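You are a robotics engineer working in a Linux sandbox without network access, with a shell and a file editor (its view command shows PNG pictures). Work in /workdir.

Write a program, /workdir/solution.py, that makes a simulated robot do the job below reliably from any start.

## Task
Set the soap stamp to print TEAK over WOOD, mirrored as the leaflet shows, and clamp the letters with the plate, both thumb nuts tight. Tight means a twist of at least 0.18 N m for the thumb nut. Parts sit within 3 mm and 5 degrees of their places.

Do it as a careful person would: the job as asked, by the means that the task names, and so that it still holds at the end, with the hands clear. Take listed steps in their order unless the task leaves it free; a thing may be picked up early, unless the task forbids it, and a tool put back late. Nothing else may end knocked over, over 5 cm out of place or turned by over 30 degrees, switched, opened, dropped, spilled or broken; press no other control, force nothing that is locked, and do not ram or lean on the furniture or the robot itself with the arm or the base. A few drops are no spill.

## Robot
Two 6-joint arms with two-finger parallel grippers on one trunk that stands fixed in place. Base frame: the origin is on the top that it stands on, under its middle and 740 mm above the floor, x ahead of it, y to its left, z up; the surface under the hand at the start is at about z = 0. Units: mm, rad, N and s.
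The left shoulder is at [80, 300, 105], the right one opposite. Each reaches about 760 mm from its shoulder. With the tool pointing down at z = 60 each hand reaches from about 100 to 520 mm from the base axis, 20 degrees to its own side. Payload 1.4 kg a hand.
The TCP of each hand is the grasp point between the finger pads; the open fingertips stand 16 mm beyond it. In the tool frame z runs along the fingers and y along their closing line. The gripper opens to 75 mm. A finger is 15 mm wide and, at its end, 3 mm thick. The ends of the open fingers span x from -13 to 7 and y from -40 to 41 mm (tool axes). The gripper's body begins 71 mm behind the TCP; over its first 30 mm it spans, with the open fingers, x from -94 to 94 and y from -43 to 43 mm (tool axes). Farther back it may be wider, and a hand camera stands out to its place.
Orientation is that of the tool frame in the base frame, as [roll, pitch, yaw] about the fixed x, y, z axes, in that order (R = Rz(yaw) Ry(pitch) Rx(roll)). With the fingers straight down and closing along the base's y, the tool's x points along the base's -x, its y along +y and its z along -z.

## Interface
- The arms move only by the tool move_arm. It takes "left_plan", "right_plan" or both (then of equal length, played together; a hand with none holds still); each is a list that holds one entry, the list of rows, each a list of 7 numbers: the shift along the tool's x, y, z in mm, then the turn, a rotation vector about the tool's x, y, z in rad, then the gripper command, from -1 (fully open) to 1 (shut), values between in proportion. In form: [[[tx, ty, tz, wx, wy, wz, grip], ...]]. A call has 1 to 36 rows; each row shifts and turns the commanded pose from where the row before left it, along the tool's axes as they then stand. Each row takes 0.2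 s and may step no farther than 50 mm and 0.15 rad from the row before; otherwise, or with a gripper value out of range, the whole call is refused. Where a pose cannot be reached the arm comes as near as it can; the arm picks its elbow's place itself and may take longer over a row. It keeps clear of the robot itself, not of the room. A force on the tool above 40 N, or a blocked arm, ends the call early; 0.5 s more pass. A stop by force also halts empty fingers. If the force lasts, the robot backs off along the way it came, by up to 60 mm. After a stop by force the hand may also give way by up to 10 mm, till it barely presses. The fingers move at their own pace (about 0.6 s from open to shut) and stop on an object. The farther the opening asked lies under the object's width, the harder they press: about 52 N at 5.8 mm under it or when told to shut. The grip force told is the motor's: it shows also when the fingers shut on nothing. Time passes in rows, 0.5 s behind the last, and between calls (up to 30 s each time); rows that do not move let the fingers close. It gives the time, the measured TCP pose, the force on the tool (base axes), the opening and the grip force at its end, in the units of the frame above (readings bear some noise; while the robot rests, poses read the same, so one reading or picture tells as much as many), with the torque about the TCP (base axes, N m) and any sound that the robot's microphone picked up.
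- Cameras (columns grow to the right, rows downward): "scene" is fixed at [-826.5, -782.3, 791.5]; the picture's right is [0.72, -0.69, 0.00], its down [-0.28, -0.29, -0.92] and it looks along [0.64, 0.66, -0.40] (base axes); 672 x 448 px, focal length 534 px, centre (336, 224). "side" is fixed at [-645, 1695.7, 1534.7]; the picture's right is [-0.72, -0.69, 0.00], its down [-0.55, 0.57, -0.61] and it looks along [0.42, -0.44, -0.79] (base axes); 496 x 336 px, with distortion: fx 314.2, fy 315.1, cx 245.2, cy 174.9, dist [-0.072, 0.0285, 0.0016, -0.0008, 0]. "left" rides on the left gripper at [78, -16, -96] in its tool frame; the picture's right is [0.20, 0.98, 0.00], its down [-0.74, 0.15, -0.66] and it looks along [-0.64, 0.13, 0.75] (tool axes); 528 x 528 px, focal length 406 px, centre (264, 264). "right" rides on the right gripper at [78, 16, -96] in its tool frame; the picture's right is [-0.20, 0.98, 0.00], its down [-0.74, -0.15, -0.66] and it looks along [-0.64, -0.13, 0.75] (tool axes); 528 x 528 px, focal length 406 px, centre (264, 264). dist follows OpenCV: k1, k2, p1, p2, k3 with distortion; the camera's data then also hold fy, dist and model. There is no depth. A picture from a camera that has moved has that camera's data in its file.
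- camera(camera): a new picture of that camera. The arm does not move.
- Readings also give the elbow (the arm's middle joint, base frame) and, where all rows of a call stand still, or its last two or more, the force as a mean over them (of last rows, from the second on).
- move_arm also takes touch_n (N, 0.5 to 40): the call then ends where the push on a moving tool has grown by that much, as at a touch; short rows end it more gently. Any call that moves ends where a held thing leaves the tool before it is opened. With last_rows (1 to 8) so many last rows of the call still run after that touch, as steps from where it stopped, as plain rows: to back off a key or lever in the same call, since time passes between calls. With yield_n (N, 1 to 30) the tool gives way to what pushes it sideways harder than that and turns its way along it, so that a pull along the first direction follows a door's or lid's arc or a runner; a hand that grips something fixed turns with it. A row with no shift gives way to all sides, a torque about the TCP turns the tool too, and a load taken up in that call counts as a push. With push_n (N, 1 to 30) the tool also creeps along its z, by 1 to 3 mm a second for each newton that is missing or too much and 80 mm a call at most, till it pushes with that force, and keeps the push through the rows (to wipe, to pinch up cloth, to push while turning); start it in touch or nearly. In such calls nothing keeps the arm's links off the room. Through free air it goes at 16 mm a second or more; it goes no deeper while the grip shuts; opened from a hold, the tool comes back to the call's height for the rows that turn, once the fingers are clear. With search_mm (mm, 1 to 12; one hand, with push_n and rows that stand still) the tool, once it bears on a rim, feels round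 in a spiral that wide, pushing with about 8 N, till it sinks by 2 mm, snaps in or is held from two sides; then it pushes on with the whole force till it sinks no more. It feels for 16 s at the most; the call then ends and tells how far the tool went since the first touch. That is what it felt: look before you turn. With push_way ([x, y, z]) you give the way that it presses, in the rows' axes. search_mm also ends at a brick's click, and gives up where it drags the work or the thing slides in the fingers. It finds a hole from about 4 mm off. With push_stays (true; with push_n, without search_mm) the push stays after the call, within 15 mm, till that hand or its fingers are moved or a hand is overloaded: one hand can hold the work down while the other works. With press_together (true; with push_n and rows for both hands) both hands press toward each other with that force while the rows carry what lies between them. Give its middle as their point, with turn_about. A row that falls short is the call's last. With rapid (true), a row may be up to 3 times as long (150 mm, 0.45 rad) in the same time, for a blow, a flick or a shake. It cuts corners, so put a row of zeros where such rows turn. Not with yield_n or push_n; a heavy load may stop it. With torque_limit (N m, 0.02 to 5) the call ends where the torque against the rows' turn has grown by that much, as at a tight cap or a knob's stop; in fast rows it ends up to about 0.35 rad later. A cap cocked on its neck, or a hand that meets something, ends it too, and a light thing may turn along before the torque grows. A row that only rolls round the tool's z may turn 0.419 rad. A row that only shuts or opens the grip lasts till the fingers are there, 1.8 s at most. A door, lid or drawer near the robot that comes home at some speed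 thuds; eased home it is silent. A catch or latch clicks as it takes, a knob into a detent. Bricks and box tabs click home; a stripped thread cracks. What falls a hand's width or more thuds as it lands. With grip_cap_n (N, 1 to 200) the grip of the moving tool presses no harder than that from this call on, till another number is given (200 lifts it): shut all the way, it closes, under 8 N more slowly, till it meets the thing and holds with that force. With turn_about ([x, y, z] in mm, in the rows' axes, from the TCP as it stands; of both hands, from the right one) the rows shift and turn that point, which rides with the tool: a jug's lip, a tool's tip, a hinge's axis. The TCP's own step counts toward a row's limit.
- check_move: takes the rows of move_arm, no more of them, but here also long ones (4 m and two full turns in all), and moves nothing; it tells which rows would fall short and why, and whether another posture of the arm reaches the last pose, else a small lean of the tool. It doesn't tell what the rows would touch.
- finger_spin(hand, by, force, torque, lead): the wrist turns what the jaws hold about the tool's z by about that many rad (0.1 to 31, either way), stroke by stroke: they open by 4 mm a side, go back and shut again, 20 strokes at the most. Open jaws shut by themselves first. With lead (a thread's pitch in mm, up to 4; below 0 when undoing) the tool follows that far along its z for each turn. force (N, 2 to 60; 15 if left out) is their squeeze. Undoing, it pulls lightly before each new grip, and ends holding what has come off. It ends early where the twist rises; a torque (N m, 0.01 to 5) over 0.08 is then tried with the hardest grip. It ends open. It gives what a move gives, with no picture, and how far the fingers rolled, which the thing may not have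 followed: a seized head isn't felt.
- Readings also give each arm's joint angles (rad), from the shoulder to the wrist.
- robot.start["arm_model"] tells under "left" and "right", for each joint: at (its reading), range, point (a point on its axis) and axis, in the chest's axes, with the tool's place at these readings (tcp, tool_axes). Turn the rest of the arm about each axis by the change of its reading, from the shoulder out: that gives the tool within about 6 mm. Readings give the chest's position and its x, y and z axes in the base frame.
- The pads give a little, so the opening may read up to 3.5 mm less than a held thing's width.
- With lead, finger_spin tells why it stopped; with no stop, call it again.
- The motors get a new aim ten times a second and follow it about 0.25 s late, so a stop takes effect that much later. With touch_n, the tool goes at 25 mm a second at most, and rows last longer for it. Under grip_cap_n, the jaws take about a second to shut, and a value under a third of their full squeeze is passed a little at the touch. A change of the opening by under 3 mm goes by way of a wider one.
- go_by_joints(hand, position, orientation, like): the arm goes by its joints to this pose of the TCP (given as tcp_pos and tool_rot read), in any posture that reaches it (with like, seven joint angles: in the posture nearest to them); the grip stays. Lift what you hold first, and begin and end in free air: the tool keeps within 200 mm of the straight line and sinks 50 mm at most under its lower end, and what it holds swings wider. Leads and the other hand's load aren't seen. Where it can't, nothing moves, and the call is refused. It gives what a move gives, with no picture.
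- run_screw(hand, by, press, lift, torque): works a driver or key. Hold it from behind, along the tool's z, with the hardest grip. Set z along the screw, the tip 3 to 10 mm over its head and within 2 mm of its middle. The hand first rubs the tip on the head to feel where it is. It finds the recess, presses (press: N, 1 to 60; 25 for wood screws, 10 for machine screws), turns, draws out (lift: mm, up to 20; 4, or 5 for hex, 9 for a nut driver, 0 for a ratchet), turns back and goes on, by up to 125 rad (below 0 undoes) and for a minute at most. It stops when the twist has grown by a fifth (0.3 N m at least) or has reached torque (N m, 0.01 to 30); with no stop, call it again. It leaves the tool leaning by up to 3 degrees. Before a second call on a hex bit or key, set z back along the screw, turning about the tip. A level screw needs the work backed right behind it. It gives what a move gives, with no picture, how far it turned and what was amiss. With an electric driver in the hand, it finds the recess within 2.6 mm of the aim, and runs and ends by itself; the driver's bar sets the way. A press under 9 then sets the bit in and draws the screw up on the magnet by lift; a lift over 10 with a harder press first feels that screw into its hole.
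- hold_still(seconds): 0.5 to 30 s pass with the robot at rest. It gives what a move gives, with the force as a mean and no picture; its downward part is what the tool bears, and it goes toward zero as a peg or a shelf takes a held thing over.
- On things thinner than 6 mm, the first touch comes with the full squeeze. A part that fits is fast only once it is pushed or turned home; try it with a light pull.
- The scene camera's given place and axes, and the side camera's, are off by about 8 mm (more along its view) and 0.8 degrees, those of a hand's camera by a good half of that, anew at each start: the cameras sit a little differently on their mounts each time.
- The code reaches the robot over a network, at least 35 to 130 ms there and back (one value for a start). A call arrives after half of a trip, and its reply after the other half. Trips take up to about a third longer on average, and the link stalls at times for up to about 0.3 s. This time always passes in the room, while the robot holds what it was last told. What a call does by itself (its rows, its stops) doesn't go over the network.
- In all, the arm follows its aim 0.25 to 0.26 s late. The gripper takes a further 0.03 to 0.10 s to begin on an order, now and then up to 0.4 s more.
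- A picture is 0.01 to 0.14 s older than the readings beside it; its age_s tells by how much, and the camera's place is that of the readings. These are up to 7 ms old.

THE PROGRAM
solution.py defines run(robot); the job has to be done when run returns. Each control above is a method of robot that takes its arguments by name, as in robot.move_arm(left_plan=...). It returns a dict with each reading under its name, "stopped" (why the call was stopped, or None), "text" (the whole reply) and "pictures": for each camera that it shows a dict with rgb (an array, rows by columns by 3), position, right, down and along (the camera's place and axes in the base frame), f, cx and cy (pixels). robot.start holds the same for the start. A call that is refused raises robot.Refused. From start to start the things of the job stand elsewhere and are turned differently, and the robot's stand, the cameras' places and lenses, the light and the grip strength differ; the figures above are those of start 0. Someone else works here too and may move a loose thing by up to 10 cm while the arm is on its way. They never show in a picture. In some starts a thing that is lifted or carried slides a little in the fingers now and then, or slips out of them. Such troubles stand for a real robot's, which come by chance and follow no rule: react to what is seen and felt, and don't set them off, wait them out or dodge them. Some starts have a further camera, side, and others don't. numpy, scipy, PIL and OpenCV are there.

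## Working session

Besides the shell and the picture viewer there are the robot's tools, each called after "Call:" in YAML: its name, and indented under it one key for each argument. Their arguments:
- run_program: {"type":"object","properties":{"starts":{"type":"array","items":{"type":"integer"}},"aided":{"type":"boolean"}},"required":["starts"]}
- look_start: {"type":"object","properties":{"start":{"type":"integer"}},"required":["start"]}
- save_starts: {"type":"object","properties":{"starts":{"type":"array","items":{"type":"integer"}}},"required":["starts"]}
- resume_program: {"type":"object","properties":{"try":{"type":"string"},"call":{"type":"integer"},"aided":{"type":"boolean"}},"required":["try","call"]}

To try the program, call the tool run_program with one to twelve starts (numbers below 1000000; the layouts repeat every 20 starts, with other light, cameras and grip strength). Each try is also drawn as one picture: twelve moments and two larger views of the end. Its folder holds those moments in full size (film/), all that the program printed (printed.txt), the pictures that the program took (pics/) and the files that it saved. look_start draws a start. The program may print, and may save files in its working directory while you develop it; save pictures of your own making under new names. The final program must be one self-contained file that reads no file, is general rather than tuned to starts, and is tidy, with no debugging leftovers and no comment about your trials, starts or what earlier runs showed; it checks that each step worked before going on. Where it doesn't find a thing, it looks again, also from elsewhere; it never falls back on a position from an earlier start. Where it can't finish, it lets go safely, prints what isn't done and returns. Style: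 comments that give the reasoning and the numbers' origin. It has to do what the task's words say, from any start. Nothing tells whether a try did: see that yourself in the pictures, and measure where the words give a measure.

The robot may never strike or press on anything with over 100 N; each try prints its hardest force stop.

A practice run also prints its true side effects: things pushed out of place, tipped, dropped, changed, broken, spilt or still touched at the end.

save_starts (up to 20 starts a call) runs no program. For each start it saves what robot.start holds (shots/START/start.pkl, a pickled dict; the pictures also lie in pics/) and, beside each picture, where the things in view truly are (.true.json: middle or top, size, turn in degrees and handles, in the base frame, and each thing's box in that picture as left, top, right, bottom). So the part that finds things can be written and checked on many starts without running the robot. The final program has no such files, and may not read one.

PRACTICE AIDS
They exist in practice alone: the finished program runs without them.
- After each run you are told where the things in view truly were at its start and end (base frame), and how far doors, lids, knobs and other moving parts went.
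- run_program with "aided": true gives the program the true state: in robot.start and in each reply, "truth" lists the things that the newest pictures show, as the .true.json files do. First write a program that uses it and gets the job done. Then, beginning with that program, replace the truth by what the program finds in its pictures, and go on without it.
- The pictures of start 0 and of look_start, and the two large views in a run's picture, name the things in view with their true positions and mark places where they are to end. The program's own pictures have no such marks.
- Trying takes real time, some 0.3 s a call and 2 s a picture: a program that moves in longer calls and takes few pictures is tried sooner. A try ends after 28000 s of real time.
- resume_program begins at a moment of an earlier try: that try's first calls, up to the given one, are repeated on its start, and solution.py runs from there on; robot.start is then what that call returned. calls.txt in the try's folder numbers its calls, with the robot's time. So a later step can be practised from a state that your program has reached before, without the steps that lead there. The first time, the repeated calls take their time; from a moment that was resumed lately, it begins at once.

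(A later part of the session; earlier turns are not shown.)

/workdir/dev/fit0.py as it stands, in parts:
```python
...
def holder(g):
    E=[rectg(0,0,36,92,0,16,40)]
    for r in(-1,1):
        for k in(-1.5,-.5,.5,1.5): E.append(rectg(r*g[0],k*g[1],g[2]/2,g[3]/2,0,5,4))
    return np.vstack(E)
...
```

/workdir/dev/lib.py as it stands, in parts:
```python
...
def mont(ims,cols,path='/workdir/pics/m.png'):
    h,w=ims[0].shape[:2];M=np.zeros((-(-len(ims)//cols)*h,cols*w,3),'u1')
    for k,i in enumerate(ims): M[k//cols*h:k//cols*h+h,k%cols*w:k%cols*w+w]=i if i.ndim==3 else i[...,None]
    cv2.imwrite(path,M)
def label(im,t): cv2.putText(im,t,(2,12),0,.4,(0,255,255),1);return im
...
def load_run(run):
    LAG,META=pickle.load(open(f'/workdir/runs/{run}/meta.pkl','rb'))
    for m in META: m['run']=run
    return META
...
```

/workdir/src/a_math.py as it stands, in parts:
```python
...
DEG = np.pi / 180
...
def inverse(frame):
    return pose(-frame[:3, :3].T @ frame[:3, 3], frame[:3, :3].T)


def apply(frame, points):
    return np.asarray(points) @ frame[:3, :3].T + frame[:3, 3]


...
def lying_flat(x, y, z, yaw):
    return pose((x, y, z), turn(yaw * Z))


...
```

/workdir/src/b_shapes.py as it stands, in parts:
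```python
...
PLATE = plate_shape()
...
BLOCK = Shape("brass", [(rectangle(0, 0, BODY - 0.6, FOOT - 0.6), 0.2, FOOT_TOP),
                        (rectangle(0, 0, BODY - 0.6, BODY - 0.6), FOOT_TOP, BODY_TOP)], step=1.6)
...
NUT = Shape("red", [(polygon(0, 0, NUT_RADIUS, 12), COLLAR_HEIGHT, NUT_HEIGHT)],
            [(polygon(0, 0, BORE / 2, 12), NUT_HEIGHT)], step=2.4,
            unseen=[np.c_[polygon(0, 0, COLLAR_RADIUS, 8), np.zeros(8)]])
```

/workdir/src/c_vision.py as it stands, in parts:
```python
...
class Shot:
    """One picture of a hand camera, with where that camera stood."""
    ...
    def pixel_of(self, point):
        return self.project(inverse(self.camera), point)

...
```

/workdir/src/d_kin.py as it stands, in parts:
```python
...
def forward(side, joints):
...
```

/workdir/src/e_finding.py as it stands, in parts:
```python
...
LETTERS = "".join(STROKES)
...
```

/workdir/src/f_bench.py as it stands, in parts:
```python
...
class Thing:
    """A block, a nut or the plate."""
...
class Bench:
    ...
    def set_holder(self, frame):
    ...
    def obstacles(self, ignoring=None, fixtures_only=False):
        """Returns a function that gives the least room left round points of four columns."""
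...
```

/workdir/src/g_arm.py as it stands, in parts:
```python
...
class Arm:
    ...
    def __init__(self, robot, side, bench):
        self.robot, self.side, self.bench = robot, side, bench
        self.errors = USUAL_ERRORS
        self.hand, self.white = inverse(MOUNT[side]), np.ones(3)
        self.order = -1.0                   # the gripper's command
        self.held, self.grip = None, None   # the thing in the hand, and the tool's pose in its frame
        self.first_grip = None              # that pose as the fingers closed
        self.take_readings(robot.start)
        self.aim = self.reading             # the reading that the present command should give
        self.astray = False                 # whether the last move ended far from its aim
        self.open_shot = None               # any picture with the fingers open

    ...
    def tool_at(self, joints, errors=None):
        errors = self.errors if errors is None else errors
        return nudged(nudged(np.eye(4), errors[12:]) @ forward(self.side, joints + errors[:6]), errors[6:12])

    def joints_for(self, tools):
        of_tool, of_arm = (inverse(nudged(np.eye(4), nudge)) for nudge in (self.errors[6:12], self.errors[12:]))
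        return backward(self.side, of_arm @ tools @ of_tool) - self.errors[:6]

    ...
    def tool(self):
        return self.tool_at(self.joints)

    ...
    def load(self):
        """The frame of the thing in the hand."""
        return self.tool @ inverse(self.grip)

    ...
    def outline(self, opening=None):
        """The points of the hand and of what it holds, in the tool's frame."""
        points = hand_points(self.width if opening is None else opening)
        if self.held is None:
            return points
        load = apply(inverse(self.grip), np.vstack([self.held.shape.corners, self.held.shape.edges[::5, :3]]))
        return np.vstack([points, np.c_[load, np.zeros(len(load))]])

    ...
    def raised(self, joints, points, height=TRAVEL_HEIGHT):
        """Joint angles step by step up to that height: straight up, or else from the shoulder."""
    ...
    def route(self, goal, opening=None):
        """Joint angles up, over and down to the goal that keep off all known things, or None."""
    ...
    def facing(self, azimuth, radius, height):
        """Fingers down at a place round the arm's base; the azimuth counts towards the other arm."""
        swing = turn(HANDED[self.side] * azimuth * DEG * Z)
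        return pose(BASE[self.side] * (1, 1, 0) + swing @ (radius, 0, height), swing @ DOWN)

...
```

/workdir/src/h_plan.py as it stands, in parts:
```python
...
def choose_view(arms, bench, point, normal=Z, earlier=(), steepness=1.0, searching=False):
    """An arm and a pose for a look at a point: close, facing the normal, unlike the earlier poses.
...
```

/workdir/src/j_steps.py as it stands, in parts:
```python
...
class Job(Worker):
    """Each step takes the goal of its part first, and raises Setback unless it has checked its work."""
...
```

View /workdir/pics/m.png

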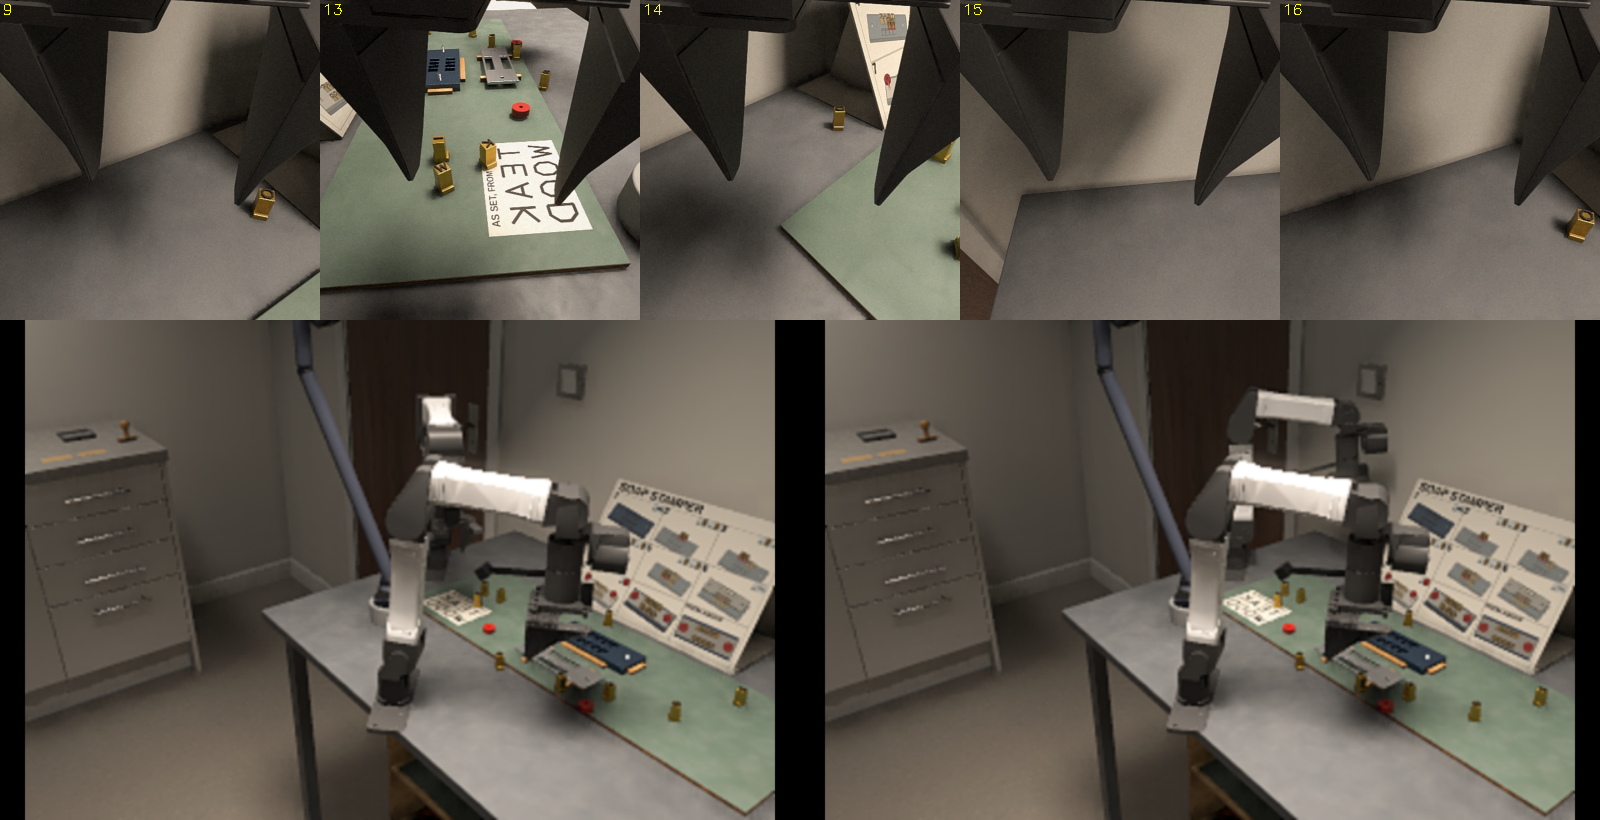

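```bash
cd /workdir; cat > dev/w1.py <<'E'
def dbg(*a):pass
exec(open('/workdir/dev/lib.py').read())
ims=[]
for s in range(20):
    S=pickle.load(open(f'/workdir/shots/{s}/start.pkl','rb'))
    tr=[]
    for c in ('scene','side','left','right'):
        try: 
            t=json.load(open(f'/workdir/shots/{s}/pics/000_{c}.true.json'));tr+=t if isinstance(t,list) else t.get('things',[])
        except FileNotFoundError: pass
    h=[t for t in tr if t['name']=='type holder'][0]
    H=lying_flat(*h['centre'][:2],0,h['yaw']*DEG)
    row=[]
    for side in('left','right'):
        sh=Shot(S['pictures'][side],side,75,np.ones(3))
        im=np.clip(255*(sh.raw[:,:,::-1]/255.)**.7,0,255).astype('u1').copy()
        for y,col in((250,(0,255,0)),(350,(0,255,255)),(450,(0,0,255))):
            p=apply(H,np.c_[np.linspace(-900,900,120),np.full(120,y),np.zeros(120)])
            q=apply(inverse(sh.camera),p);u=sh.pixel_of(p)[q[:,2]>50]
            for a in u: 
                if np.abs(a).max()<2000: cv2.circle(im,tuple(a.astype(int)),3,col,-1)
        row.append(cv2.resize(im[::-1,::-1],(200,200),interpolation=cv2.INTER_AREA))
    ims.append(label(np.hstack(row),f"{s} {h['centre'][:2]} {h['yaw']}"))
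mont(ims,4)
E
python3 dev/w1.py
```

```text
(no output)
```

View /workdir/pics/m.png

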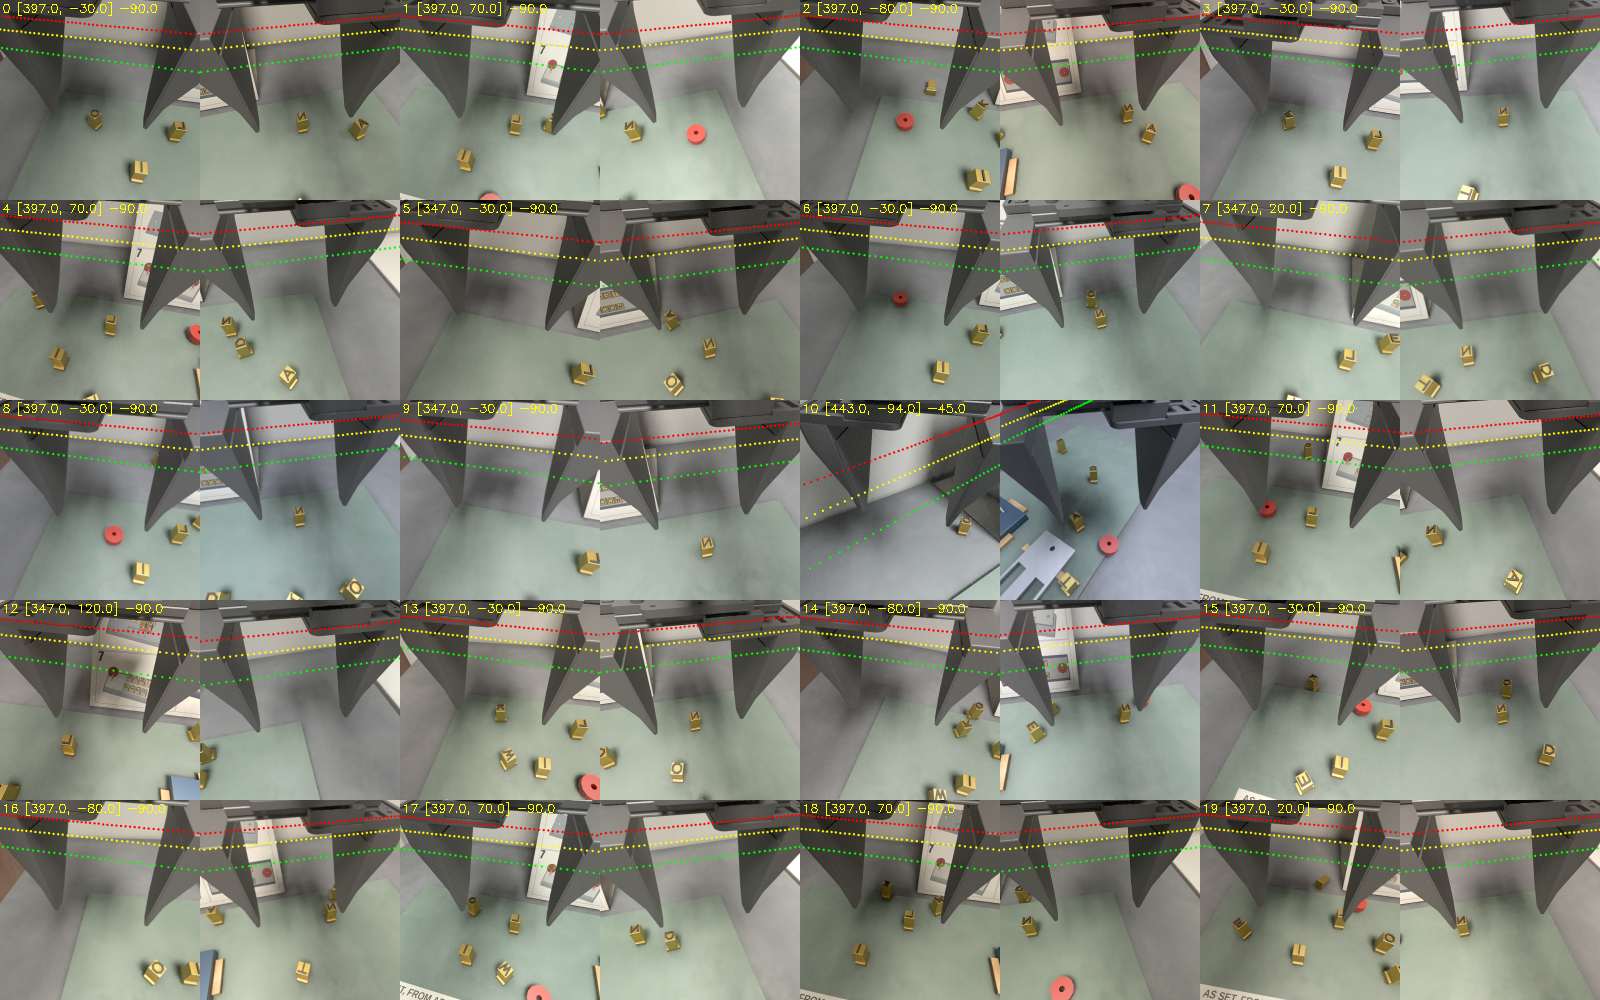

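```bash
cd /workdir; cat >> dev/lib.py <<'E'
class FakeRobot:
    class Refused(Exception): pass
    def __init__(s): s.start=pickle.load(open('/workdir/shots/0/start.pkl','rb'))
_SH={'brass':BLOCK,'red':NUT,'steel':PLATE}
def job_at(m):
    "A Job as it stood at a picture of a run (errors as usual unless a state is given)"
    j=Job(FakeRobot());j.bench.set_holder(m['holder'])
    for c,f,l,ip in m['things']:
        t=Thing(_SH[c],f);t.in_place=ip;j.bench.things.append(t)
        if l: t.votes[LETTERS.index(l),0]=3
    a=[a for a in j.arms if a.side==m['side']][0];a.hand=m['hand'];a.width=m['opening']
    a.reading=a.aim=forward(a.side,a.joints_for(m['camera']@m['hand']))
    return j,a
def load_state(path):
    S=pickle.load(open(path,'rb'));j=Job(FakeRobot())
    def th(d):
        t=Thing(_SH[d['shape']],d['frame']);t.__dict__.update({**d,'shape':t.shape});return t
    j.bench.__dict__.update({**S['bench'],'things':[th(d) for d in S['bench']['things']]});j.bench.set_holder(j.bench.holder)
    for a,d in zip(j.arms,S['arms']):
        s=Shot.__new__(Shot);s.__dict__.update(d['open_shot']);a.__dict__.update({**d,'open_shot':s,'held':d['held'] and th(d['held'])})
    return j,S['truth']
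E
cat > dev/w2.py <<'E'
def dbg(*a):pass
exec(open('/workdir/dev/lib.py').read())
for run in('017_start23','017_start30'):
    j,a=job_at(load_run(run)[-1]);g=a.facing(-40,170,160)
    print(a.side,a.tool[:3,3],a.joints/DEG,a.joints_for(g)/DEG,a.route(g) is None)
    pts,room=a.outline(),j.bench.obstacles()
    for q in np.linspace(a.joints,a.joints_for(g),12): print(a.tool_at(q)[:3,3].round(),round(room(np.c_[apply(a.tool_at(q),pts[:,:3]),pts[:,3]]),1))
E
python3 dev/w2.py
```

```text
left [425.79   9.35  96.78] [ 34.03  34.3   67.08  60.95  65.56 -52.54] [-39.24 -11.93 107.65  84.04  90.51   0.76] False
[426.   9.  97.] 53.3
[436.  69. 108.] 56.7
[437. 128. 118.] 89.0
[429. 183. 127.] 97.1
[414. 234. 135.] 104.6
[392. 279. 142.] 111.5
[364. 318. 148.] 117.6
[332. 351. 153.] 122.9
[298. 376. 156.] 129.3
[262. 394. 159.] 136.0
[225. 405. 160.] 136.2
[190. 409. 160.] 112.9
left [458.81 -44.76 100.95] [ 27.7   51.18  47.12  73.92  60.52 104.7 ] [-39.24 -11.93 107.65  84.04  90.51   0.76] False
[459. -45. 101.] 19.9
[470.  14. 116.] -5.7
[472.  73. 129.] -32.9
[465. 130. 140.] -40.5
[449. 185. 149.] -39.7
[426. 236. 156.] -4.3
[396. 281. 161.] 43.4
[361. 321. 164.] 94.1
[321. 354. 165.] 143.6
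[278. 380. 165.] 145.3
[234. 398. 163.] 130.7
[190. 409. 160.] 112.9
```

```bash
cd /workdir; cat > dev/w2.py <<'E'
def dbg(*a):pass
exec(open('/workdir/dev/lib.py').read())
for run in('017_start23','017_start30'):
    M=load_run(run);j,a=job_at(M[-1]);a=j.arms[0];a.hand=M[7]['hand'];a.reading=a.aim=forward('right',a.joints_for(a.facing(-40,170,160)))
    _,g=choose_view([a],j.bench,j.bench.holder[:3,3],earlier=[],steepness=.3)
    print(a.side,g[:3,3],a.joints/DEG,a.joints_for(g)/DEG,a.route(g) is None)
    pts,room=a.outline(),j.bench.obstacles()
    for q in np.linspace(a.joints,a.joints_for(g),12): print(a.tool_at(q)[:3,3].round(),round(room(np.c_[apply(a.tool_at(q),pts[:,:3]),pts[:,3]]),1))
    print([q/DEG for q in a.raised(a.joints_for(g),pts)])
E
python3 dev/w2.py
```

```text
right [401.64 -82.83  98.16] [-39.24 -11.93 107.65  84.04  90.51   0.76] [17.99 29.25 80.46 64.43 65.57 51.91] False
[ 190. -409.  160.] 112.9
[ 222. -400.  157.] 122.9
[ 253. -385.  154.] 126.2
[ 283. -366.  151.] 121.0
[ 311. -343.  146.] 115.2
[ 336. -315.  141.] 108.8
[ 358. -283.  136.] 101.9
[ 376. -248.  130.] 94.5
[ 390. -210.  123.] 86.6
[ 399. -169.  115.] 75.8
[ 403. -126.  107.] 59.1
[402. -83.  98.] 36.1
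[array([17.99, 29.25, 80.46, 64.43, 65.57, 51.91]), array([17.99, 29.18, 79.88, 65.09, 65.57, 51.91])]
right [ 456.66 -144.46   91.33] [-39.24 -11.93 107.65  84.04  90.51   0.76] [ 4.29 41.6  68.17 73.49 54.54 53.64] False
[ 190. -409.  160.] 112.9
[ 223. -402.  159.] 124.2
[ 255. -390.  157.] 136.5
[ 287. -375.  154.] 131.5
[ 317. -357.  150.] 125.6
[ 346. -335.  145.] 119.0
[ 372. -309.  139.] 111.5
[ 396. -281.  131.] 101.2
[ 417. -250.  123.] 79.8
[ 434. -216.  114.] 65.9
[ 447. -181.  103.] 55.3
[ 457. -144.   91.] 48.6
[array([ 4.29, 41.6 , 68.17, 73.49, 54.54, 53.64]), array([ 4.29, 41.4 , 66.68, 75.18, 54.54, 53.64])]
```

```bash
cd /workdir; for s in 20 22 23 24 28 29 30 31; do echo $s $(tail -1 runs/017_start$s/log.txt) $(stat -c %y runs/017_start$s/log.txt runs/017_start$s/film.png | cut -c12-19); done; cut -c1-170 runs/017_start24/log.txt | sed -n 1,140p
```

```text
20 [c263 p111 t660] END real 603 cpu 55 22:34:00 00:00:00
22 [c371 p104 t772] END real 855 cpu 41 22:38:48 00:00:00
23 [c42 p21 t65] END real 73 cpu 3 22:25:06 00:00:00
24 [c448 p147 t961] END real 939 cpu 59 22:40:10 00:00:00
28 [c188 p65 t390] END real 431 cpu 33 22:31:46 00:00:00
29 [c215 p86 t504] END real 494 cpu 41 22:32:50 00:00:00
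30 [c42 p21 t69] END real 79 cpu 3 22:25:14 00:00:00
31 [c499 p164 t1102] END real 1070 cpu 62 22:41:49 00:00:00
[c33 p17 t45]   fit calib 0.88 224 [0. 0. 0.] [0. 0. 0.]
[c35 p18 t49]   fit calib 0.99 228 [0. 0. 0.] [0. 0. 0.]
[c37 p19 t54]   fit calib 0.99 181 [0. 0. 0.] [0. 0. 0.]
[c40 p20 t63]   fit calib 0.85 159 [0. 0. 0.] [0. 0. 0.]
[c42 p21 t67]   fit calib 0.96 227 [0. 0. 0.] [0. 0. 0.]
[c45 p22 t76]   fit calib 0.93 182 [0. 0. 0.] [0. 0. 0.]
[c47 p23 t80]   fit calib 0.98 259 [0. 0. 0.] [0. 0. 0.]
[c49 p24 t85]   fit calib 0.99 191 [0. 0. 0.] [0. 0. 0.]
[c51 p25 t88]   fit calib 1.00 168 [0. 0. 0.] [0. 0. 0.]
[c53 p26 t93]   fit calib 0.95 190 [0. 0. 0.] [0. 0. 0.]
[c53 p26 t93] calib rms 0.83 [398.55  66.06] -90.84 [-0.1 -0.1  0.7 -0.2  0.5 -0.2  1.3 -0.8 -1.5 -0.1 -0.4  0.1] [ 1.1  0.7 -0.1 -1.7  1.3  2.  -1.3  0.8 -1.3 -0.  -0.7 
[c53 p26 t93]   steel None 0.00 w0.0 [284.  68.  22.] yaw -91 tilt 0 | true  pl d=[ 0.  -0.  -0.5] yaw -90.0 tilt 0
[c53 p26 t93]   brass N 1.89 w4.2 [ 452. -210.   24.] yaw 90 tilt 0 | true  n  d=[ 2.4 -0.2 -2.3] yaw -90.0 tilt 0
[c53 p26 t93]   brass D 1.99 w3.8 [ 413. -231.   23.] yaw -171 tilt 1 | true  d  d=[ 2.7  0.4 -3.3] yaw -170.0 tilt 0
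[c53 p26 t93]   brass T 3.27 w4.1 [ 288. -171.   23.] yaw 75 tilt 0 | true  t  d=[ 1.1 -1.6 -3.4] yaw 76.0 tilt 0
[c53 p26 t93]   brass A 3.66 w4.0 [ 361. -286.   23.] yaw -51 tilt 1 | true  a  d=[ 1.6  0.4 -2.9] yaw -49.0 tilt 0
[c53 p26 t93]   brass O 0.51 w3.9 [495. -18.  22.] yaw 37 tilt 1 | true  o  d=[ 1.9  0.1 -3.5] yaw 37.0 tilt 0
[c53 p26 t93]   brass E 1.59 w3.6 [226.  27.  25.] yaw -62 tilt 1 | true  e  d=[-0.4 -0.2 -1.5] yaw -62.0 tilt 0
[c53 p26 t93]   brass L 2.54 w4.6 [457. 286.  25.] yaw -92 tilt 1 | true  l  d=[-0.2  0.9 -0.6] yaw -90.0 tilt 0
[c53 p26 t93]   brass I 3.32 w4.5 [393. 342.  24.] yaw 90 tilt 0 | true  i  d=[ 0.6  0.8 -2.5] yaw 90.0 tilt 0
[c53 p26 t93]   brass W 0.41 w2.8 [484. 419.  25.] yaw -53 tilt 1 | true  w  d=[-0.1 -0.7 -0.9] yaw -52.0 tilt 0
[c53 p26 t93]   brass K 3.28 w4.0 [353. 287.  24.] yaw -58 tilt 0 | true  k  d=[ 0.8 -0.1 -1.7] yaw -56.0 tilt 0
[c53 p26 t93]   red None 0.00 w3.2 [299. 285.  17.] yaw 4 tilt 1 | true nut d=[0.3 0.  0.5] yaw 36.0 tilt 0
[c53 p26 t93]   red None 0.00 w3.1 [473. 157.  17.] yaw -11 tilt 1 | true nut d=[-0.3 -0.3  0.3] yaw -9.0 tilt 0
[c53 p26 t93]   brass O 0.75 w4.7 [461.  25.  23.] yaw 87 tilt 1 | true  o  d=[ 1.   1.3 -3.4] yaw -93.0 tilt 0
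[c53 p26 t93] STATE survey at call 53
[c53 p26 t93] PLAN brass T 3.27 w4.1 [ 288. -171.   23.] yaw 75 tilt 0 | true  t  d=[ 1.1 -1.6 -3.4] yaw 76.0 tilt 0
[c53 p26 t93]      right relay grip [ 0.   1.5 36. ] z [ 0.  0. -1.] joints [ 24.   8. 115.  57.  89.  38.] cpu 18
[c55 p27 t111]   take T 4.48 w5.7 [-1.16  0.27  0.65] [-0.16  0.73 -1.5 ] | true  t  d=[ 0.6 -2.5 -2.8] yaw 76.0 tilt 0
[c57 p28 t114]   take T 5.21 w5.9 [-1.12  0.48 -0.5 ] [-0.01  0.59 -2.19] | true  t  d=[ 0.4 -2.4 -3.9] yaw 76.0 tilt 0
[c59 p28 t117]   grip w 14.2 miss [-0.02  1.17  0.5 ] [-0.16  0.02 -0.01] f [ 0.  -0.2  0.9]
[c61 p29 t118]   fit hold 0.92 48 [-1.12 -1.33  0.75] [ 0.2  -0.2   0.05]
[c64 p30 t127]   fit hold 0.90 47 [-0.26  0.06 -0.41] [ 0.28 -0.41 -0.3 ]
[c65 p30 t129]   down at [322. -32.  41.] dz 1.24 f [-0.3  0.2  2.3]
[c68 p30 t133] PLAN brass T 5.21 w2.0 [320. -30.  25.] yaw -120 tilt 0 | true  t  d=[ 1.2 -0.7 -0.9] yaw -119.0 tilt 0
[c68 p30 t133]      left direct grip [-0.  -3.  35.7] z [ 0.    0.14 -0.99] joints [49. 37. 74. 64. 91. 18.] cpu 20
[c71 p31 t144]   take T 5.74 w4.3 [-0.2  -1.31  0.02] [ 0.58 -0.33  0.07] | true  t  d=[ 0.1  0.3 -0.9] yaw -119.0 tilt 0
[c73 p32 t146]   take T 5.94 w5.0 [-1.99 -1.91  1.18] [ 1.14 -0.19  1.52] | true  t  d=[0.3 2.2 0.3] yaw -119.0 tilt 0
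[c75 p32 t149]   grip w 14.0 miss [1.36 0.61 1.83] [-0.45 -0.05 -0.14] f [ 0.4 -0.6  1.8]
[c77 p33 t151]   fit hold 0.86 50 [0.38 0.12 0.3 ] [-0.33 -0.35  0.32]
[c79 p34 t154]   fit hold 0.86 49 [ 0.17  0.07 -0.18] [ 0.91  0.14 -0.11]
[c79 p34 t154]   fit holder 0.86 173 [-0.39  0.59 -0.15] [-0.09 -0.37  0.1 ]
[c80 p34 t155]     over [2.33 3.46 5.18] f [-0.   0.2 -0.1]
[c81 p34 t157]     touch [ 1.81  2.97 -5.17] f [ 0.49  1.01 -0.1 ]
[c82 p34 t159]     slid [-0.86  1.03 -5.91] f [ 0.06 -4.3   0.89]
[c83 p34 t165]   LAG left [-3.43 -1.87  7.42] [0.67 0.69 0.13] [ 1.4  1.1 12.3]
[c83 p34 t165]     down [ 1.38  2.92 -7.04] f [-1.04  1.37 12.31]
[c88 p35 t171]   fit holder 0.90 179 [ 0.29  0.07 -0.34] [ 0.02 -0.42 -0.1 ]
[c88 p35 t171]    letter T 0.92 0.92
[c88 p35 t171] PLAN brass E 1.59 w3.6 [226.  27.  25.] yaw -62 tilt 1 | true  e  d=[-0.4 -0.2 -1.5] yaw -62.0 tilt 0
[c88 p35 t171]      left direct grip [-4.5  0.  35.2] z [ 0.28  0.   -0.96] joints [ 57.   6. 116.  42.  87.  -5.] cpu 21
[c90 p36 t174]   take E 1.83 w4.1 [ 0.14  0.25 -0.08] [ 0.24 -0.07  0.59] | true  e  d=[-0.2 -0.2 -1.5] yaw -62.0 tilt 0
[c92 p37 t177]   take E 1.78 w4.8 [-1.72  0.34  1.44] [ 0.17 -0.7   0.69] | true  e  d=[-1.1  1.7 -0.1] yaw -62.0 tilt 0
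[c94 p37 t180]   grip w 13.1 miss [0.27 0.52 0.03] [ 0.09 -0.13  0.13] f [ 0.6 -1.6 -0.4]
[c96 p38 t181]   fit hold 0.36 20 [-0.35 -0.3  -1.24] [ 0.62 -1.53  0.14]
[c96 p38 t181]   fit hold 0.75 50 [-1.09  0.1  -8.58] [ 0.76 -1.41  0.35]
[c98 p39 t185]   fit hold 0.98 41 [ 0.55 -0.01 -0.73] [0.8  0.04 0.59]
[c98 p39 t185] SETBACK it has slid too far in the fingers
[c100 p40 t190]   fit hold 0.85 55 [-0.55 -0.08  0.29] [-0.5   1.21 -0.03]
[c101 p40 t193]   down at [318. -28.  49.] dz 4.73 f [ 0.7 -1.1 10.2]
[c104 p40 t196] PLAN brass E 1.78 w2.0 [320. -31.  25.] yaw -30 tilt 0 | true  e  d=[-1.6  0.8 -0.9] yaw -30.0 tilt 0
[c104 p40 t196]      left direct grip [-4.5  0.  35.2] z [ 0.28  0.   -0.96] joints [51. 29. 86. 52. 94. 19.] cpu 23
[c106 p41 t198]   take E 1.83 w4.0 [ 1.81 -0.12 -0.31] [-0.16 -1.26  0.16] | true  e  d=[-0.4 -0.  -1.2] yaw -30.0 tilt 0
[c108 p42 t201]   take E 1.84 w5.5 [ 1.93  1.59 -0.82] [-0.18 -0.24  0.14] | true  e  d=[ 0.8  1.3 -1.7] yaw -30.0 tilt 0
[c110 p42 t204]   grip w 13.1 miss [ 0.29 -1.56  0.21] [0.01 0.13 0.3 ] f [ 0.7 -0.1  0.8]
[c112 p43 t205]   fit hold 0.79 41 [0.56 0.82 0.66] [-0.44 -0.45  0.03]
[c114 p44 t210]   fit hold 1.00 25 [0.12 0.09 0.23] [-0.13 -0.15 -0.02]
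[c114 p44 t210]   fit holder 0.99 145 [-0.54  0.6   0.04] [-0.04 -0.46  0.02]
[c115 p44 t211]     over [3.35 3.1  4.86] f [-0.62  0.79 -0.79]
[c116 p44 t213]     touch [ 2.79  3.93 -2.19] f [-0.36  2.09  9.1 ]
[c117 p44 t215]     slid [-1.21 -1.02 -2.91] f [ 2.59  0.74 -0.42]
[c118 p44 t222]     down [ 1.24  0.37 -7.96] f [0.71 1.61 3.7 ]
[c123 p45 t226]   fit holder 1.00 147 [-0.84  0.88  0.16] [-0.28 -0.32  0.08]
[c123 p45 t226]    letter E 0.67 0.67
[c123 p45 t226] PLAN brass A 3.66 w4.0 [ 361. -286.   23.] yaw -51 tilt 1 | true  a  d=[ 1.6  0.4 -2.9] yaw -49.0 tilt 0
[c123 p45 t226]      right relay grip [-1.5  0.  36. ] z [ 0.  0. -1.] joints [ -3.  15. 107.  58.  89.  47.] cpu 25
[c126 p46 t235]   take A 5.13 w5.2 [-0.8   0.08  1.53] [-0.87 -0.32 -0.88] | true  a  d=[ 1.3  1.3 -1.4] yaw -49.0 tilt 0
[c128 p47 t238]   take A 5.67 w4.9 [-0.09 -0.18 -0.16] [-0.1  -0.38  1.04] | true  a  d=[ 1.4  0.5 -3. ] yaw -49.0 tilt 0
[c130 p47 t241]   grip w 13.1 miss [ 0.47 -0.26  1.56] [-0.37  0.01 -0.15] f [1.7 0.2 1.2]
[c132 p48 t242]   fit hold 0.82 45 [ 0.73 -0.21  1.31] [0.82 0.05 0.91]
[c134 p49 t246]   fit hold 0.81 55 [-0.48  0.39  0.84] [ 0.54 -0.28  0.24]
[c135 p49 t249]   down at [319. -29.  39.] dz 3.55 f [0.9 0.1 7.7]
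[c138 p49 t252] PLAN brass A 5.67 w2.0 [319. -29.  25.] yaw -30 tilt 0 | true  a  d=[-1.2 -0.1 -0.9] yaw -30.0 tilt 0
[c138 p49 t252]      left direct grip [-4.5  0.  35.2] z [ 0.28  0.   -0.96] joints [51. 29. 86. 51. 94. 19.] cpu 27
[c141 p50 t261]   take A 5.78 w4.2 [ 1.22  0.36 -0.65] [-0.34  0.23 -0.66] | true  a  d=[ 0.1 -0.4 -1.6] yaw -30.0 tilt 0
[c143 p51 t264]   take A 5.81 w6.0 [ 0.59  2.08 -0.13] [-0.03 -0.16  0.01] | true  a  d=[ 0.2  1.4 -1. ] yaw -30.0 tilt 0
[c145 p51 t267]   grip w 13.1 miss [-0.71  0.62  1.08] [-0.05 -0.18  0.05] f [-0.4  0.3  1. ]
[c147 p52 t268]   fit hold 0.83 45 [-0.06 -0.25  0.17] [-0.42 -0.   -0.29]
[c149 p53 t272]   fit hold 1.00 22 [ 0.27  0.16 -0.19] [-0.1  -0.48 -0.05]
[c149 p53 t272]   fit holder 1.00 148 [ 0.26 -0.21  0.36] [-0.13 -0.43 -0.17]
[c150 p53 t274]     over [3.43 2.88 3.78] f [-1.59 -1.23 -0.89]
[c151 p53 t275]     touch [ 3.41  2.64 -2.37] f [-0.07  1.78  7.7 ]
[c152 p53 t278]     slid [-2.02 -2.08 -2.35] f [-0.06 -2.7  -1.41]
[c153 p53 t284]     down [ 0.1  -0.53 -8.35] f [-0.76 -0.22  4.31]
[c158 p54 t289]   fit holder 1.00 147 [-1.03  0.85  0.22] [-0.27 -0.33  0.07]
[c158 p54 t289]    letter A 0.79 0.79
[c158 p54 t289] PLAN brass K 3.28 w4.0 [353. 287.  24.] yaw -58 tilt 0 | true  k  d=[ 0.8 -0.1 -1.7] yaw -56.0 tilt 0
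[c158 p54 t289]      left direct grip [-4.5  0.  35.2] z [ 0.28  0.   -0.96] joints [  0.   5. 118.  51.  75. -57.] cpu 29
[c160 p55 t292]   take K 3.96 w4.7 [-0.68  0.21 -0.42] [ 0.03 -0.77  1.72] | true  k  d=[ 0.4  0.8 -2.1] yaw -56.0 tilt 0
[c162 p56 t295]   take K 4.38 w6.3 [-1.19 -0.64  1.06] [-0.19 -1.18  1.55] | true  k  d=[-0.6  0.9 -0.7] yaw -56.0 tilt 0
[c164 p56 t298]   grip w 13.1 miss [-0.59  0.81  0.91] [-0.15 -0.13  0.12] f [-0.8 -0.6  1.3]
[c166 p57 t300]   fit hold 0.92 49 [ 0.14 -0.03  0.52] [-0.34 -0.6  -0.23]
[c168 p58 t304]   fit hold 1.00 17 [0.06 0.1  0.25] [-0.41  0.07  0.16]
[c168 p58 t304]   fit holder 0.99 134 [-1.29  0.81  0.16] [-0.05 -0.41  0.09]
[c169 p58 t305]     over [1.84 3.21 2.99] f [ 0.17  2.2  -0.8 ]
[c170 p58 t306]     touch [ 3.46  4.57 -1.66] f [-1.16  2.98 10.41]
[c171 p58 t309]     slid [-1.17 -0.81 -2.71] f [ 1.12 -2.28 -0.71]
[c172 p58 t315]     down [ 1.18  0.5  -7.48] f [0.21 2.7  5.9 ]
[c177 p59 t320]   fit holder 1.00 152 [-0.97  0.7   0.43] [-0.13 -0.34  0.05]
[c177 p59 t320]    letter K 0.81 0.81
[c177 p59 t320] PLAN brass W 0.41 w2.8 [484. 419.  25.] yaw -53 tilt 1 | true  w  d=[-0.1 -0.7 -0.9] yaw -52.0 tilt 0
[c177 p59 t320]      left direct grip [-3.   0.  35.7] z [ 0.14  0.   -0.99] joints [-14.  40.  68.  70.  81. -69.] cpu 31
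[c179 p60 t324]   take W 1.14 w5.0 [-1.92  1.53 -0.51] [-1.1  -0.63  1.28] | true  w  d=[ 0.1  2.1 -1.4] yaw -52.0 tilt 0
[c181 p61 t326]   take W 1.70 w5.4 [-1.88  1.54 -0.68] [-0.97  0.12  2.  ] | true  w  d=[ 0.2  1.9 -1.6] yaw -52.0 tilt 0
[c183 p61 t329]   grip w 13.1 miss [ 1.15  0.49 -0.09] [-0.07  0.45 -0.23] f [0.7 0.9 1.4]
[c185 p62 t330]   fit hold 0.85 41 [ 1.19 -0.87  0.82] [-0.42 -0.09 -0.44]
[c187 p63 t336]   fit hold 0.77 37 [ 0.24  0.45 -0.3 ] [-0.17  0.14  0.33]
[c187 p63 t336]   fit holder 0.73 89 [-1.09  1.45 -0.29] [-0.73 -0.34 -0.07]
[c188 p63 t337]     over [2.06 2.82 3.58] f [ 1.76  2.63 -0.28]
[c189 p63 t339]     touch [ 3.52  4.3  -2.41] f [0.84 0.32 7.5 ]
[c190 p63 t341]     slid [-0.05  1.25 -1.97] f [2.47 1.94 0.21]
[c191 p63 t347]     down [ 0.44  1.36 -8.27] f [0.11 0.57 2.71]
[c196 p64 t352]   fit holder 0.93 77 [-0.04  0.83 -0.47] [-0.31 -0.19 -0.14]
[c196 p64 t352]    letter W 0.73 0.73
[c196 p64 t352] PLAN brass O 0.75 w4.7 [461.  25.  23.] yaw 87 tilt 1 | true  o  d=[ 1.   1.3 -3.4] yaw -93.0 tilt 0
[c196 p64 t352]      left direct grip [ 5.8 -0.  34.4] z [-0.41  0.   -0.91] joints [ 29.  46.  59.  66.  66. -62.] cpu 32
[c198 p65 t355]   take O 0.90 w4.9 [-0.94 -0.47  1.56] [-1.12  0.48  0.79] | true  o  d=[ 1.1  0.5 -1.9] yaw -93.0 tilt 0
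[c200 p66 t357]   take O 0.94 w5.8 [-1.76  0.44  2.27] [-1.44  0.37  0.99] | true  o  d=[ 0.1 -0.3 -1.1] yaw -93.0 tilt 0
[c202 p66 t360]   grip w 13.1 miss [ 0.26 -0.3   2.12] [ 0.14  0.38 -0.22] f [-1.9  1.3 -0.3]
[c204 p67 t362]   fit hold 0.88 52 [ 0.56 -0.5   0.11] [-0.11  0.88 -0.67]
[c206 p68 t365]   fit hold 0.79 22 [0.5  0.02 0.52] [-0.33 -0.12 -0.1 ]
[c206 p68 t365]   fit holder 0.73 61 [ 0.35  0.49 -0.54] [-0.38 -0.41 -0.27]
[c207 p68 t366]     over [1.59 4.78 2.98] f [-1.28 -1.52 -1.3 ]
[c208 p68 t368]     touch [ 2.87  3.55 -1.53] f [-2.11 -1.31  9.81]
[c209 p68 t370]     slid [-0.88  1.2  -1.29] f [ 0.36  1.81 -0.39]
[c210 p68 t376]     down [ 0.2   0.49 -7.53] f [-2.66 -0.97  3.31]
[c215 p69 t382]   fit holder 0.81 65 [ 0.15  0.83 -0.41] [-0.49 -0.39 -0.18]
[c215 p69 t382]    letter O 0.76 0.76
[c218 p70 t386] PLAN brass O 0.83 w4.7 [493. -18.  27.] yaw 35 tilt 0 | true  o  d=[0.1 0.1 1.2] yaw 37.0 tilt 0
[c218 p70 t386]      right direct grip [-2.8  0.  34.4] z [ 0.41  0.   -0.91] joints [33. 45. 61. 50. 88. -2.] cpu 34
```

```bash
cd /workdir; ls -lt dev | head -30; cut -c1-190 runs/017_start28/log.txt | grep -v "fit calib" | grep -E "brass W|SETBACK|END" | head -30; cut -c1-190 runs/017_start20/log.txt | sed -n 11,56p
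```

```text
total 262652
-rw-r--r-- 1 agent agent       647 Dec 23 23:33 w2.py
-rw-r--r-- 1 agent agent      2945 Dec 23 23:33 lib.py
-rw-r--r-- 1 agent agent      1175 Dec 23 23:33 w1.py
-rw-r--r-- 1 agent agent      1279 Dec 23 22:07 x7.py
-rw-r--r-- 1 agent agent       796 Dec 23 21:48 x6.py
-rw-r--r-- 1 agent agent      6181 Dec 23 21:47 hook.py
-rw-r--r-- 1 agent agent      1304 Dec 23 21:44 s1.py
-rw-r--r-- 1 agent agent      3556 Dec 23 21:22 x5.py
-rw-r--r-- 1 agent agent      1774 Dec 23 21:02 x4.py
-rw-r--r-- 1 agent agent      2599 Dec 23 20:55 x3.py
-rw-r--r-- 1 agent agent       926 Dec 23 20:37 z1.py
-rw-r--r-- 1 agent agent       685 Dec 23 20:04 x2.py
-rw-r--r-- 1 agent agent      2253 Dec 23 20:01 k5.py
-rw-r--r-- 1 agent agent      2254 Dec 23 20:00 k4.py
-rw-r--r-- 1 agent agent       808 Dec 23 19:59 k3.py
-rw-r--r-- 1 agent agent      2335 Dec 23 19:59 k2.py
-rw-r--r-- 1 agent agent     34565 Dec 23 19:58 land_009_start5.pkl
-rw-r--r-- 1 agent agent     40355 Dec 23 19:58 land_009_start4.pkl
-rw-r--r-- 1 agent agent     35270 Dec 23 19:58 land_009_start7.pkl
-rw-r--r-- 1 agent agent     34561 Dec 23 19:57 land_009_start6.pkl
-rw-r--r-- 1 agent agent     34092 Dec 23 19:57 land_009_start1.pkl
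-rw-r--r-- 1 agent agent      1477 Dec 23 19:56 k1.py
-rw-r--r-- 1 agent agent       800 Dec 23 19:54 l1.py
-rw-r--r-- 1 agent agent       268 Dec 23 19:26 ed.py
-rw-r--r-- 1 agent agent      1673 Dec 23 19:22 r4.py
-rw-r--r-- 1 agent agent      3189 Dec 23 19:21 r3.py
-rw-r--r-- 1 agent agent     90975 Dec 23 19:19 sight.pkl
-rw-r--r-- 1 agent agent      1453 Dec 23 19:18 r2.py
-rw-r--r-- 1 agent agent      1073 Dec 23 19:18 r1.py
[c169 p57 t341] PLAN brass W 1.60 w3.4 [650. 209.  17.] yaw 106 tilt 1 | true  w  d=[ 1.7 -0.5 -0. ] yaw 108.0 tilt 0
[c171 p58 t347] SETBACK no hand can take it
[c171 p58 t347] PLAN brass W 1.57 w3.9 [652. 207.  16.] yaw 109 tilt 1 | true  w  d=[ 3.6 -2.6 -1.4] yaw 108.0 tilt 0
[c173 p59 t351] SETBACK no hand can take it
[c173 p59 t351] PLAN brass W 1.58 w3.5 [651. 207.  17.] yaw 109 tilt 1 | true  w  d=[ 2.7 -2.8 -0.4] yaw 108.0 tilt 0
[c176 p60 t361] SETBACK there is no free way
[c176 p60 t361] PLAN brass W 3.03 w4.7 [651. 208.  16.] yaw 106 tilt 2 | true  w  d=[ 2.3 -1.8 -1.2] yaw 108.0 tilt 0
[c179 p61 t365] SETBACK no hand can take it
[c179 p61 t365] PLAN brass W 4.04 w3.7 [650. 208.  17.] yaw 107 tilt 1 | true  w  d=[ 1.5 -2.3  0. ] yaw 108.0 tilt 0
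[c181 p62 t370] SETBACK no hand can take it
[c181 p62 t370] PLAN brass W 4.00 w2.3 [650. 207.  15.] yaw 98 tilt 2 | true  w  d=[ 1.5 -3.3 -1.8] yaw 108.0 tilt 0
[c183 p63 t374] SETBACK no hand can take it
[c183 p63 t374] PLAN brass W 4.60 w3.3 [651. 210.  16.] yaw 105 tilt 1 | true  w  d=[ 2.  -0.  -1.3] yaw 108.0 tilt 0
[c185 p64 t381] SETBACK no hand can take it
[c185 p64 t381] PLAN brass W 4.24 w3.0 [648. 209.  18.] yaw 104 tilt 2 | true  w  d=[-0.4 -1.2  0.8] yaw 108.0 tilt 0
[c187 p65 t385] SETBACK no hand can take it
[c188 p65 t390] END real 431 cpu 33
[c52 p26 t95] calib rms 0.84 [393.41 -25.98] -89.7 [-0.1  0.1  0.4 -0.2 -2.   1.9 -0.1 -2.1 -2.9 -0.4 -0.4 -0.2] [-0.1  1.2 -0.6  1.1 -0.2 -2.3  0.1  2.1 -3.7  0.2 -0.9  0.2]
[c52 p26 t95]   steel None 0.00 w0.0 [278. -27.  22.] yaw -90 tilt 0 | true  pl d=[ 0.  -0.  -0.5] yaw -90.0 tilt 0
[c52 p26 t95]   brass N 2.49 w4.6 [ 447. -301.   26.] yaw 90 tilt 1 | true  n  d=[-2.4 -0.1  0. ] yaw -90.0 tilt 0
[c52 p26 t95]   brass A 3.05 w4.2 [ 419. -380.   23.] yaw -78 tilt 1 | true  a  d=[-0.5 -1.1 -3.3] yaw -78.0 tilt 0
[c52 p26 t95]   brass D 2.02 w4.3 [ 302. -218.   24.] yaw 122 tilt 0 | true  d  d=[-1.9  0.8 -1.8] yaw 122.0 tilt 0
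[c52 p26 t95]   brass T 2.96 w4.0 [ 342. -274.   24.] yaw 32 tilt 0 | true  t  d=[-1.5  0.7 -2.4] yaw 33.0 tilt 0
[c52 p26 t95]   brass K 4.31 w5.4 [332. -53.  25.] yaw -49 tilt 1 | true  k  d=[-0.2  0.6 -1.1] yaw -48.0 tilt 0
[c52 p26 t95]   red None 0.00 w3.6 [ 287. -260.   17.] yaw -2 tilt 1 | true nut d=[-1.8  0.6 -0. ] yaw -5.0 tilt 0
[c52 p26 t95]   brass O 0.53 w4.4 [ 230. -157.   25.] yaw 85 tilt 0 | true  o  d=[-1.8  0.5 -1.2] yaw 84.0 tilt 0
[c52 p26 t95]   brass None 0.00 w2.9 [163.   4.   6.] yaw -11 tilt 97 | true  e  d=[ 1.4  1.3 -2.7] yaw -94.0 tilt 97
[c52 p26 t95]   brass W 2.76 w3.8 [259. 125.  25.] yaw 79 tilt 1 | true  w  d=[-0.8  1.4 -0.9] yaw 81.0 tilt 0
[c52 p26 t95]   brass I 1.17 w4.5 [383. 250.  25.] yaw 90 tilt 0 | true  i  d=[ 1.1  1.4 -1.2] yaw 90.0 tilt 0
[c52 p26 t95]   brass L 2.36 w4.0 [449. 195.  23.] yaw -91 tilt 0 | true  l  d=[ 1.7  1.1 -2.6] yaw -90.0 tilt 0
[c52 p26 t95]   brass O 0.70 w3.3 [448. 316.  23.] yaw 145 tilt 1 | true  o  d=[ 1.8  0.9 -2.7] yaw 144.0 tilt 0
[c52 p26 t95]   red None 0.00 w2.7 [338. 154.  18.] yaw -8 tilt 1 | true nut d=[-2.1  1.5  0.8] yaw -12.0 tilt 0
[c52 p26 t95] STATE survey at call 52
[c52 p26 t95] PLAN brass T 2.96 w4.0 [ 342. -274.   24.] yaw 32 tilt 0 | true  t  d=[-1.5  0.7 -2.4] yaw 33.0 tilt 0
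[c52 p26 t95]      right direct grip [ 1.6  0.  36. ] z [-0.28  0.   -0.96] joints [ 12.  29.  92.  74.  97. -22.] cpu 16
[c54 p27 t111]   take T 3.83 w5.5 [-2.58 -1.2   1.08] [-0.09  1.14 -0.42] | true  t  d=[-2.9 -1.5 -1.4] yaw 33.0 tilt 0
[c56 p28 t113]   take T 4.41 w5.2 [-2.08 -1.46  0.26] [ 0.34  1.04 -0.04] | true  t  d=[-2.2 -1.6 -2.2] yaw 33.0 tilt 0
[c58 p28 t116]   grip w 13.3 miss [ 0.2  -0.35  0.76] [-0.07  0.01 -0.01] f [-1.   0.4 -0.1]
[c60 p29 t118]   fit hold 0.78 36 [ 0.   -0.47  0.51] [-0.15 -0.04  0.11]
[c62 p30 t125]   fit hold 0.98 48 [-0.03  0.11  0.53] [ 0.77 -0.01  1.15]
[c62 p30 t125]   fit holder 0.80 150 [-0.9  -0.96  0.15] [-0.05  0.35  0.02]
[c63 p30 t126]     over [4.6  3.48 2.48] f [-1.29  1.71 -0.41]
[c64 p30 t128]     touch [ 2.28  4.17 -2.95] f [-0.32  1.5   4.2 ]
[c65 p30 t130]     slid [ 0.71  0.03 -4.59] f [ 1.99 -1.01  0.81]
[c66 p30 t137]     down [ 0.33  0.17 -9.22] f [2.86 1.08 7.32]
[c71 p31 t142]   fit holder 1.00 141 [ 0.38  0.15 -1.05] [ 0.32 -0.25 -0.  ]
[c74 p32 t146]   fit holder 1.00 159 [-0.07  0.41 -0.93] [-0.    0.13 -0.  ]
[c77 p33 t155]   fit holder 0.87 146 [ 0.05 -0.17 -0.84] [ 0.2  -0.47 -0.15]
[c80 p34 t166]   fit holder 0.98 205 [ 0.12 -0.17  0.1 ] [ 0.19 -0.27  0.11]
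[c82 p35 t170]   fit holder 0.87 139 [ 0.91  1.51 -0.45] [ 0.07 -0.07 -0.21]
[c82 p35 t170]    letter T 0.95 0.95
[c90 p38 t192] PLAN brass L 0.08 w2.6 [162.   5.   7.] yaw 9 tilt 97 | true  e  d=[ 1.2  1.7 -2.1] yaw -94.0 tilt 97
[c90 p38 t192]      right relay grip [-16.3   0.   22.6] z [ 0.94 -0.    0.34] joints [ 59.  22. 105.  58.  79.  60.] cpu 20
[c92 p39 t197] SETBACK it is not where it was
[c117 p49 t271] PLAN brass A 0.04 w3.0 [163.   2.   6.] yaw -73 tilt 91 | true  e  d=[ 1.5 -0.4 -3. ] yaw -94.0 tilt 97
[c117 p49 t271]      right relay grip [-16.3   0.   22.4] z [0.99 0.   0.1 ] joints [ 78.  15. 110.  56.  86. -96.] cpu 28
[c120 p50 t284]   take L 0.01 w3.1 [ 4.89 -1.2   9.28] [ 64.82 -75.25 -68.75] | true  e  d=[ 8.5 -1.2  8.3] yaw -94.0 tilt 97
[c120 p50 t284] SETBACK it lies otherwise than it seemed to
[c250 p106 t629] move_arm stop: None | left hand out of reach, approached as far as the arm can: row 11 (row 11: the arm would meet the robot's body; short by 5.0 mm and 0.0 rad)
[c250 p106 t629]   LAG left [11.47  2.4   8.81] [ 0.44  0.3  -0.94] [ 0.2 -0.6  0.1]
[c251 p106 t631] move_arm stop: None | left hand out of reach, approached as far as the arm can: row 3 (row 3: the arm would meet the robot's body; short by 1.0 mm and 0.052 rad)
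[c251 p106 t631]   LAG left [-32.23  17.99   8.14] [ 17.33 -14.74 -65.03] [0.  0.3 0. ]
[c252 p106 t632] move_arm stop: None | left hand out of reach, approached as far as the arm can: row 3 (row 3: the arm would meet the robot's body; short by 4.0 mm and 0.052 rad)
```

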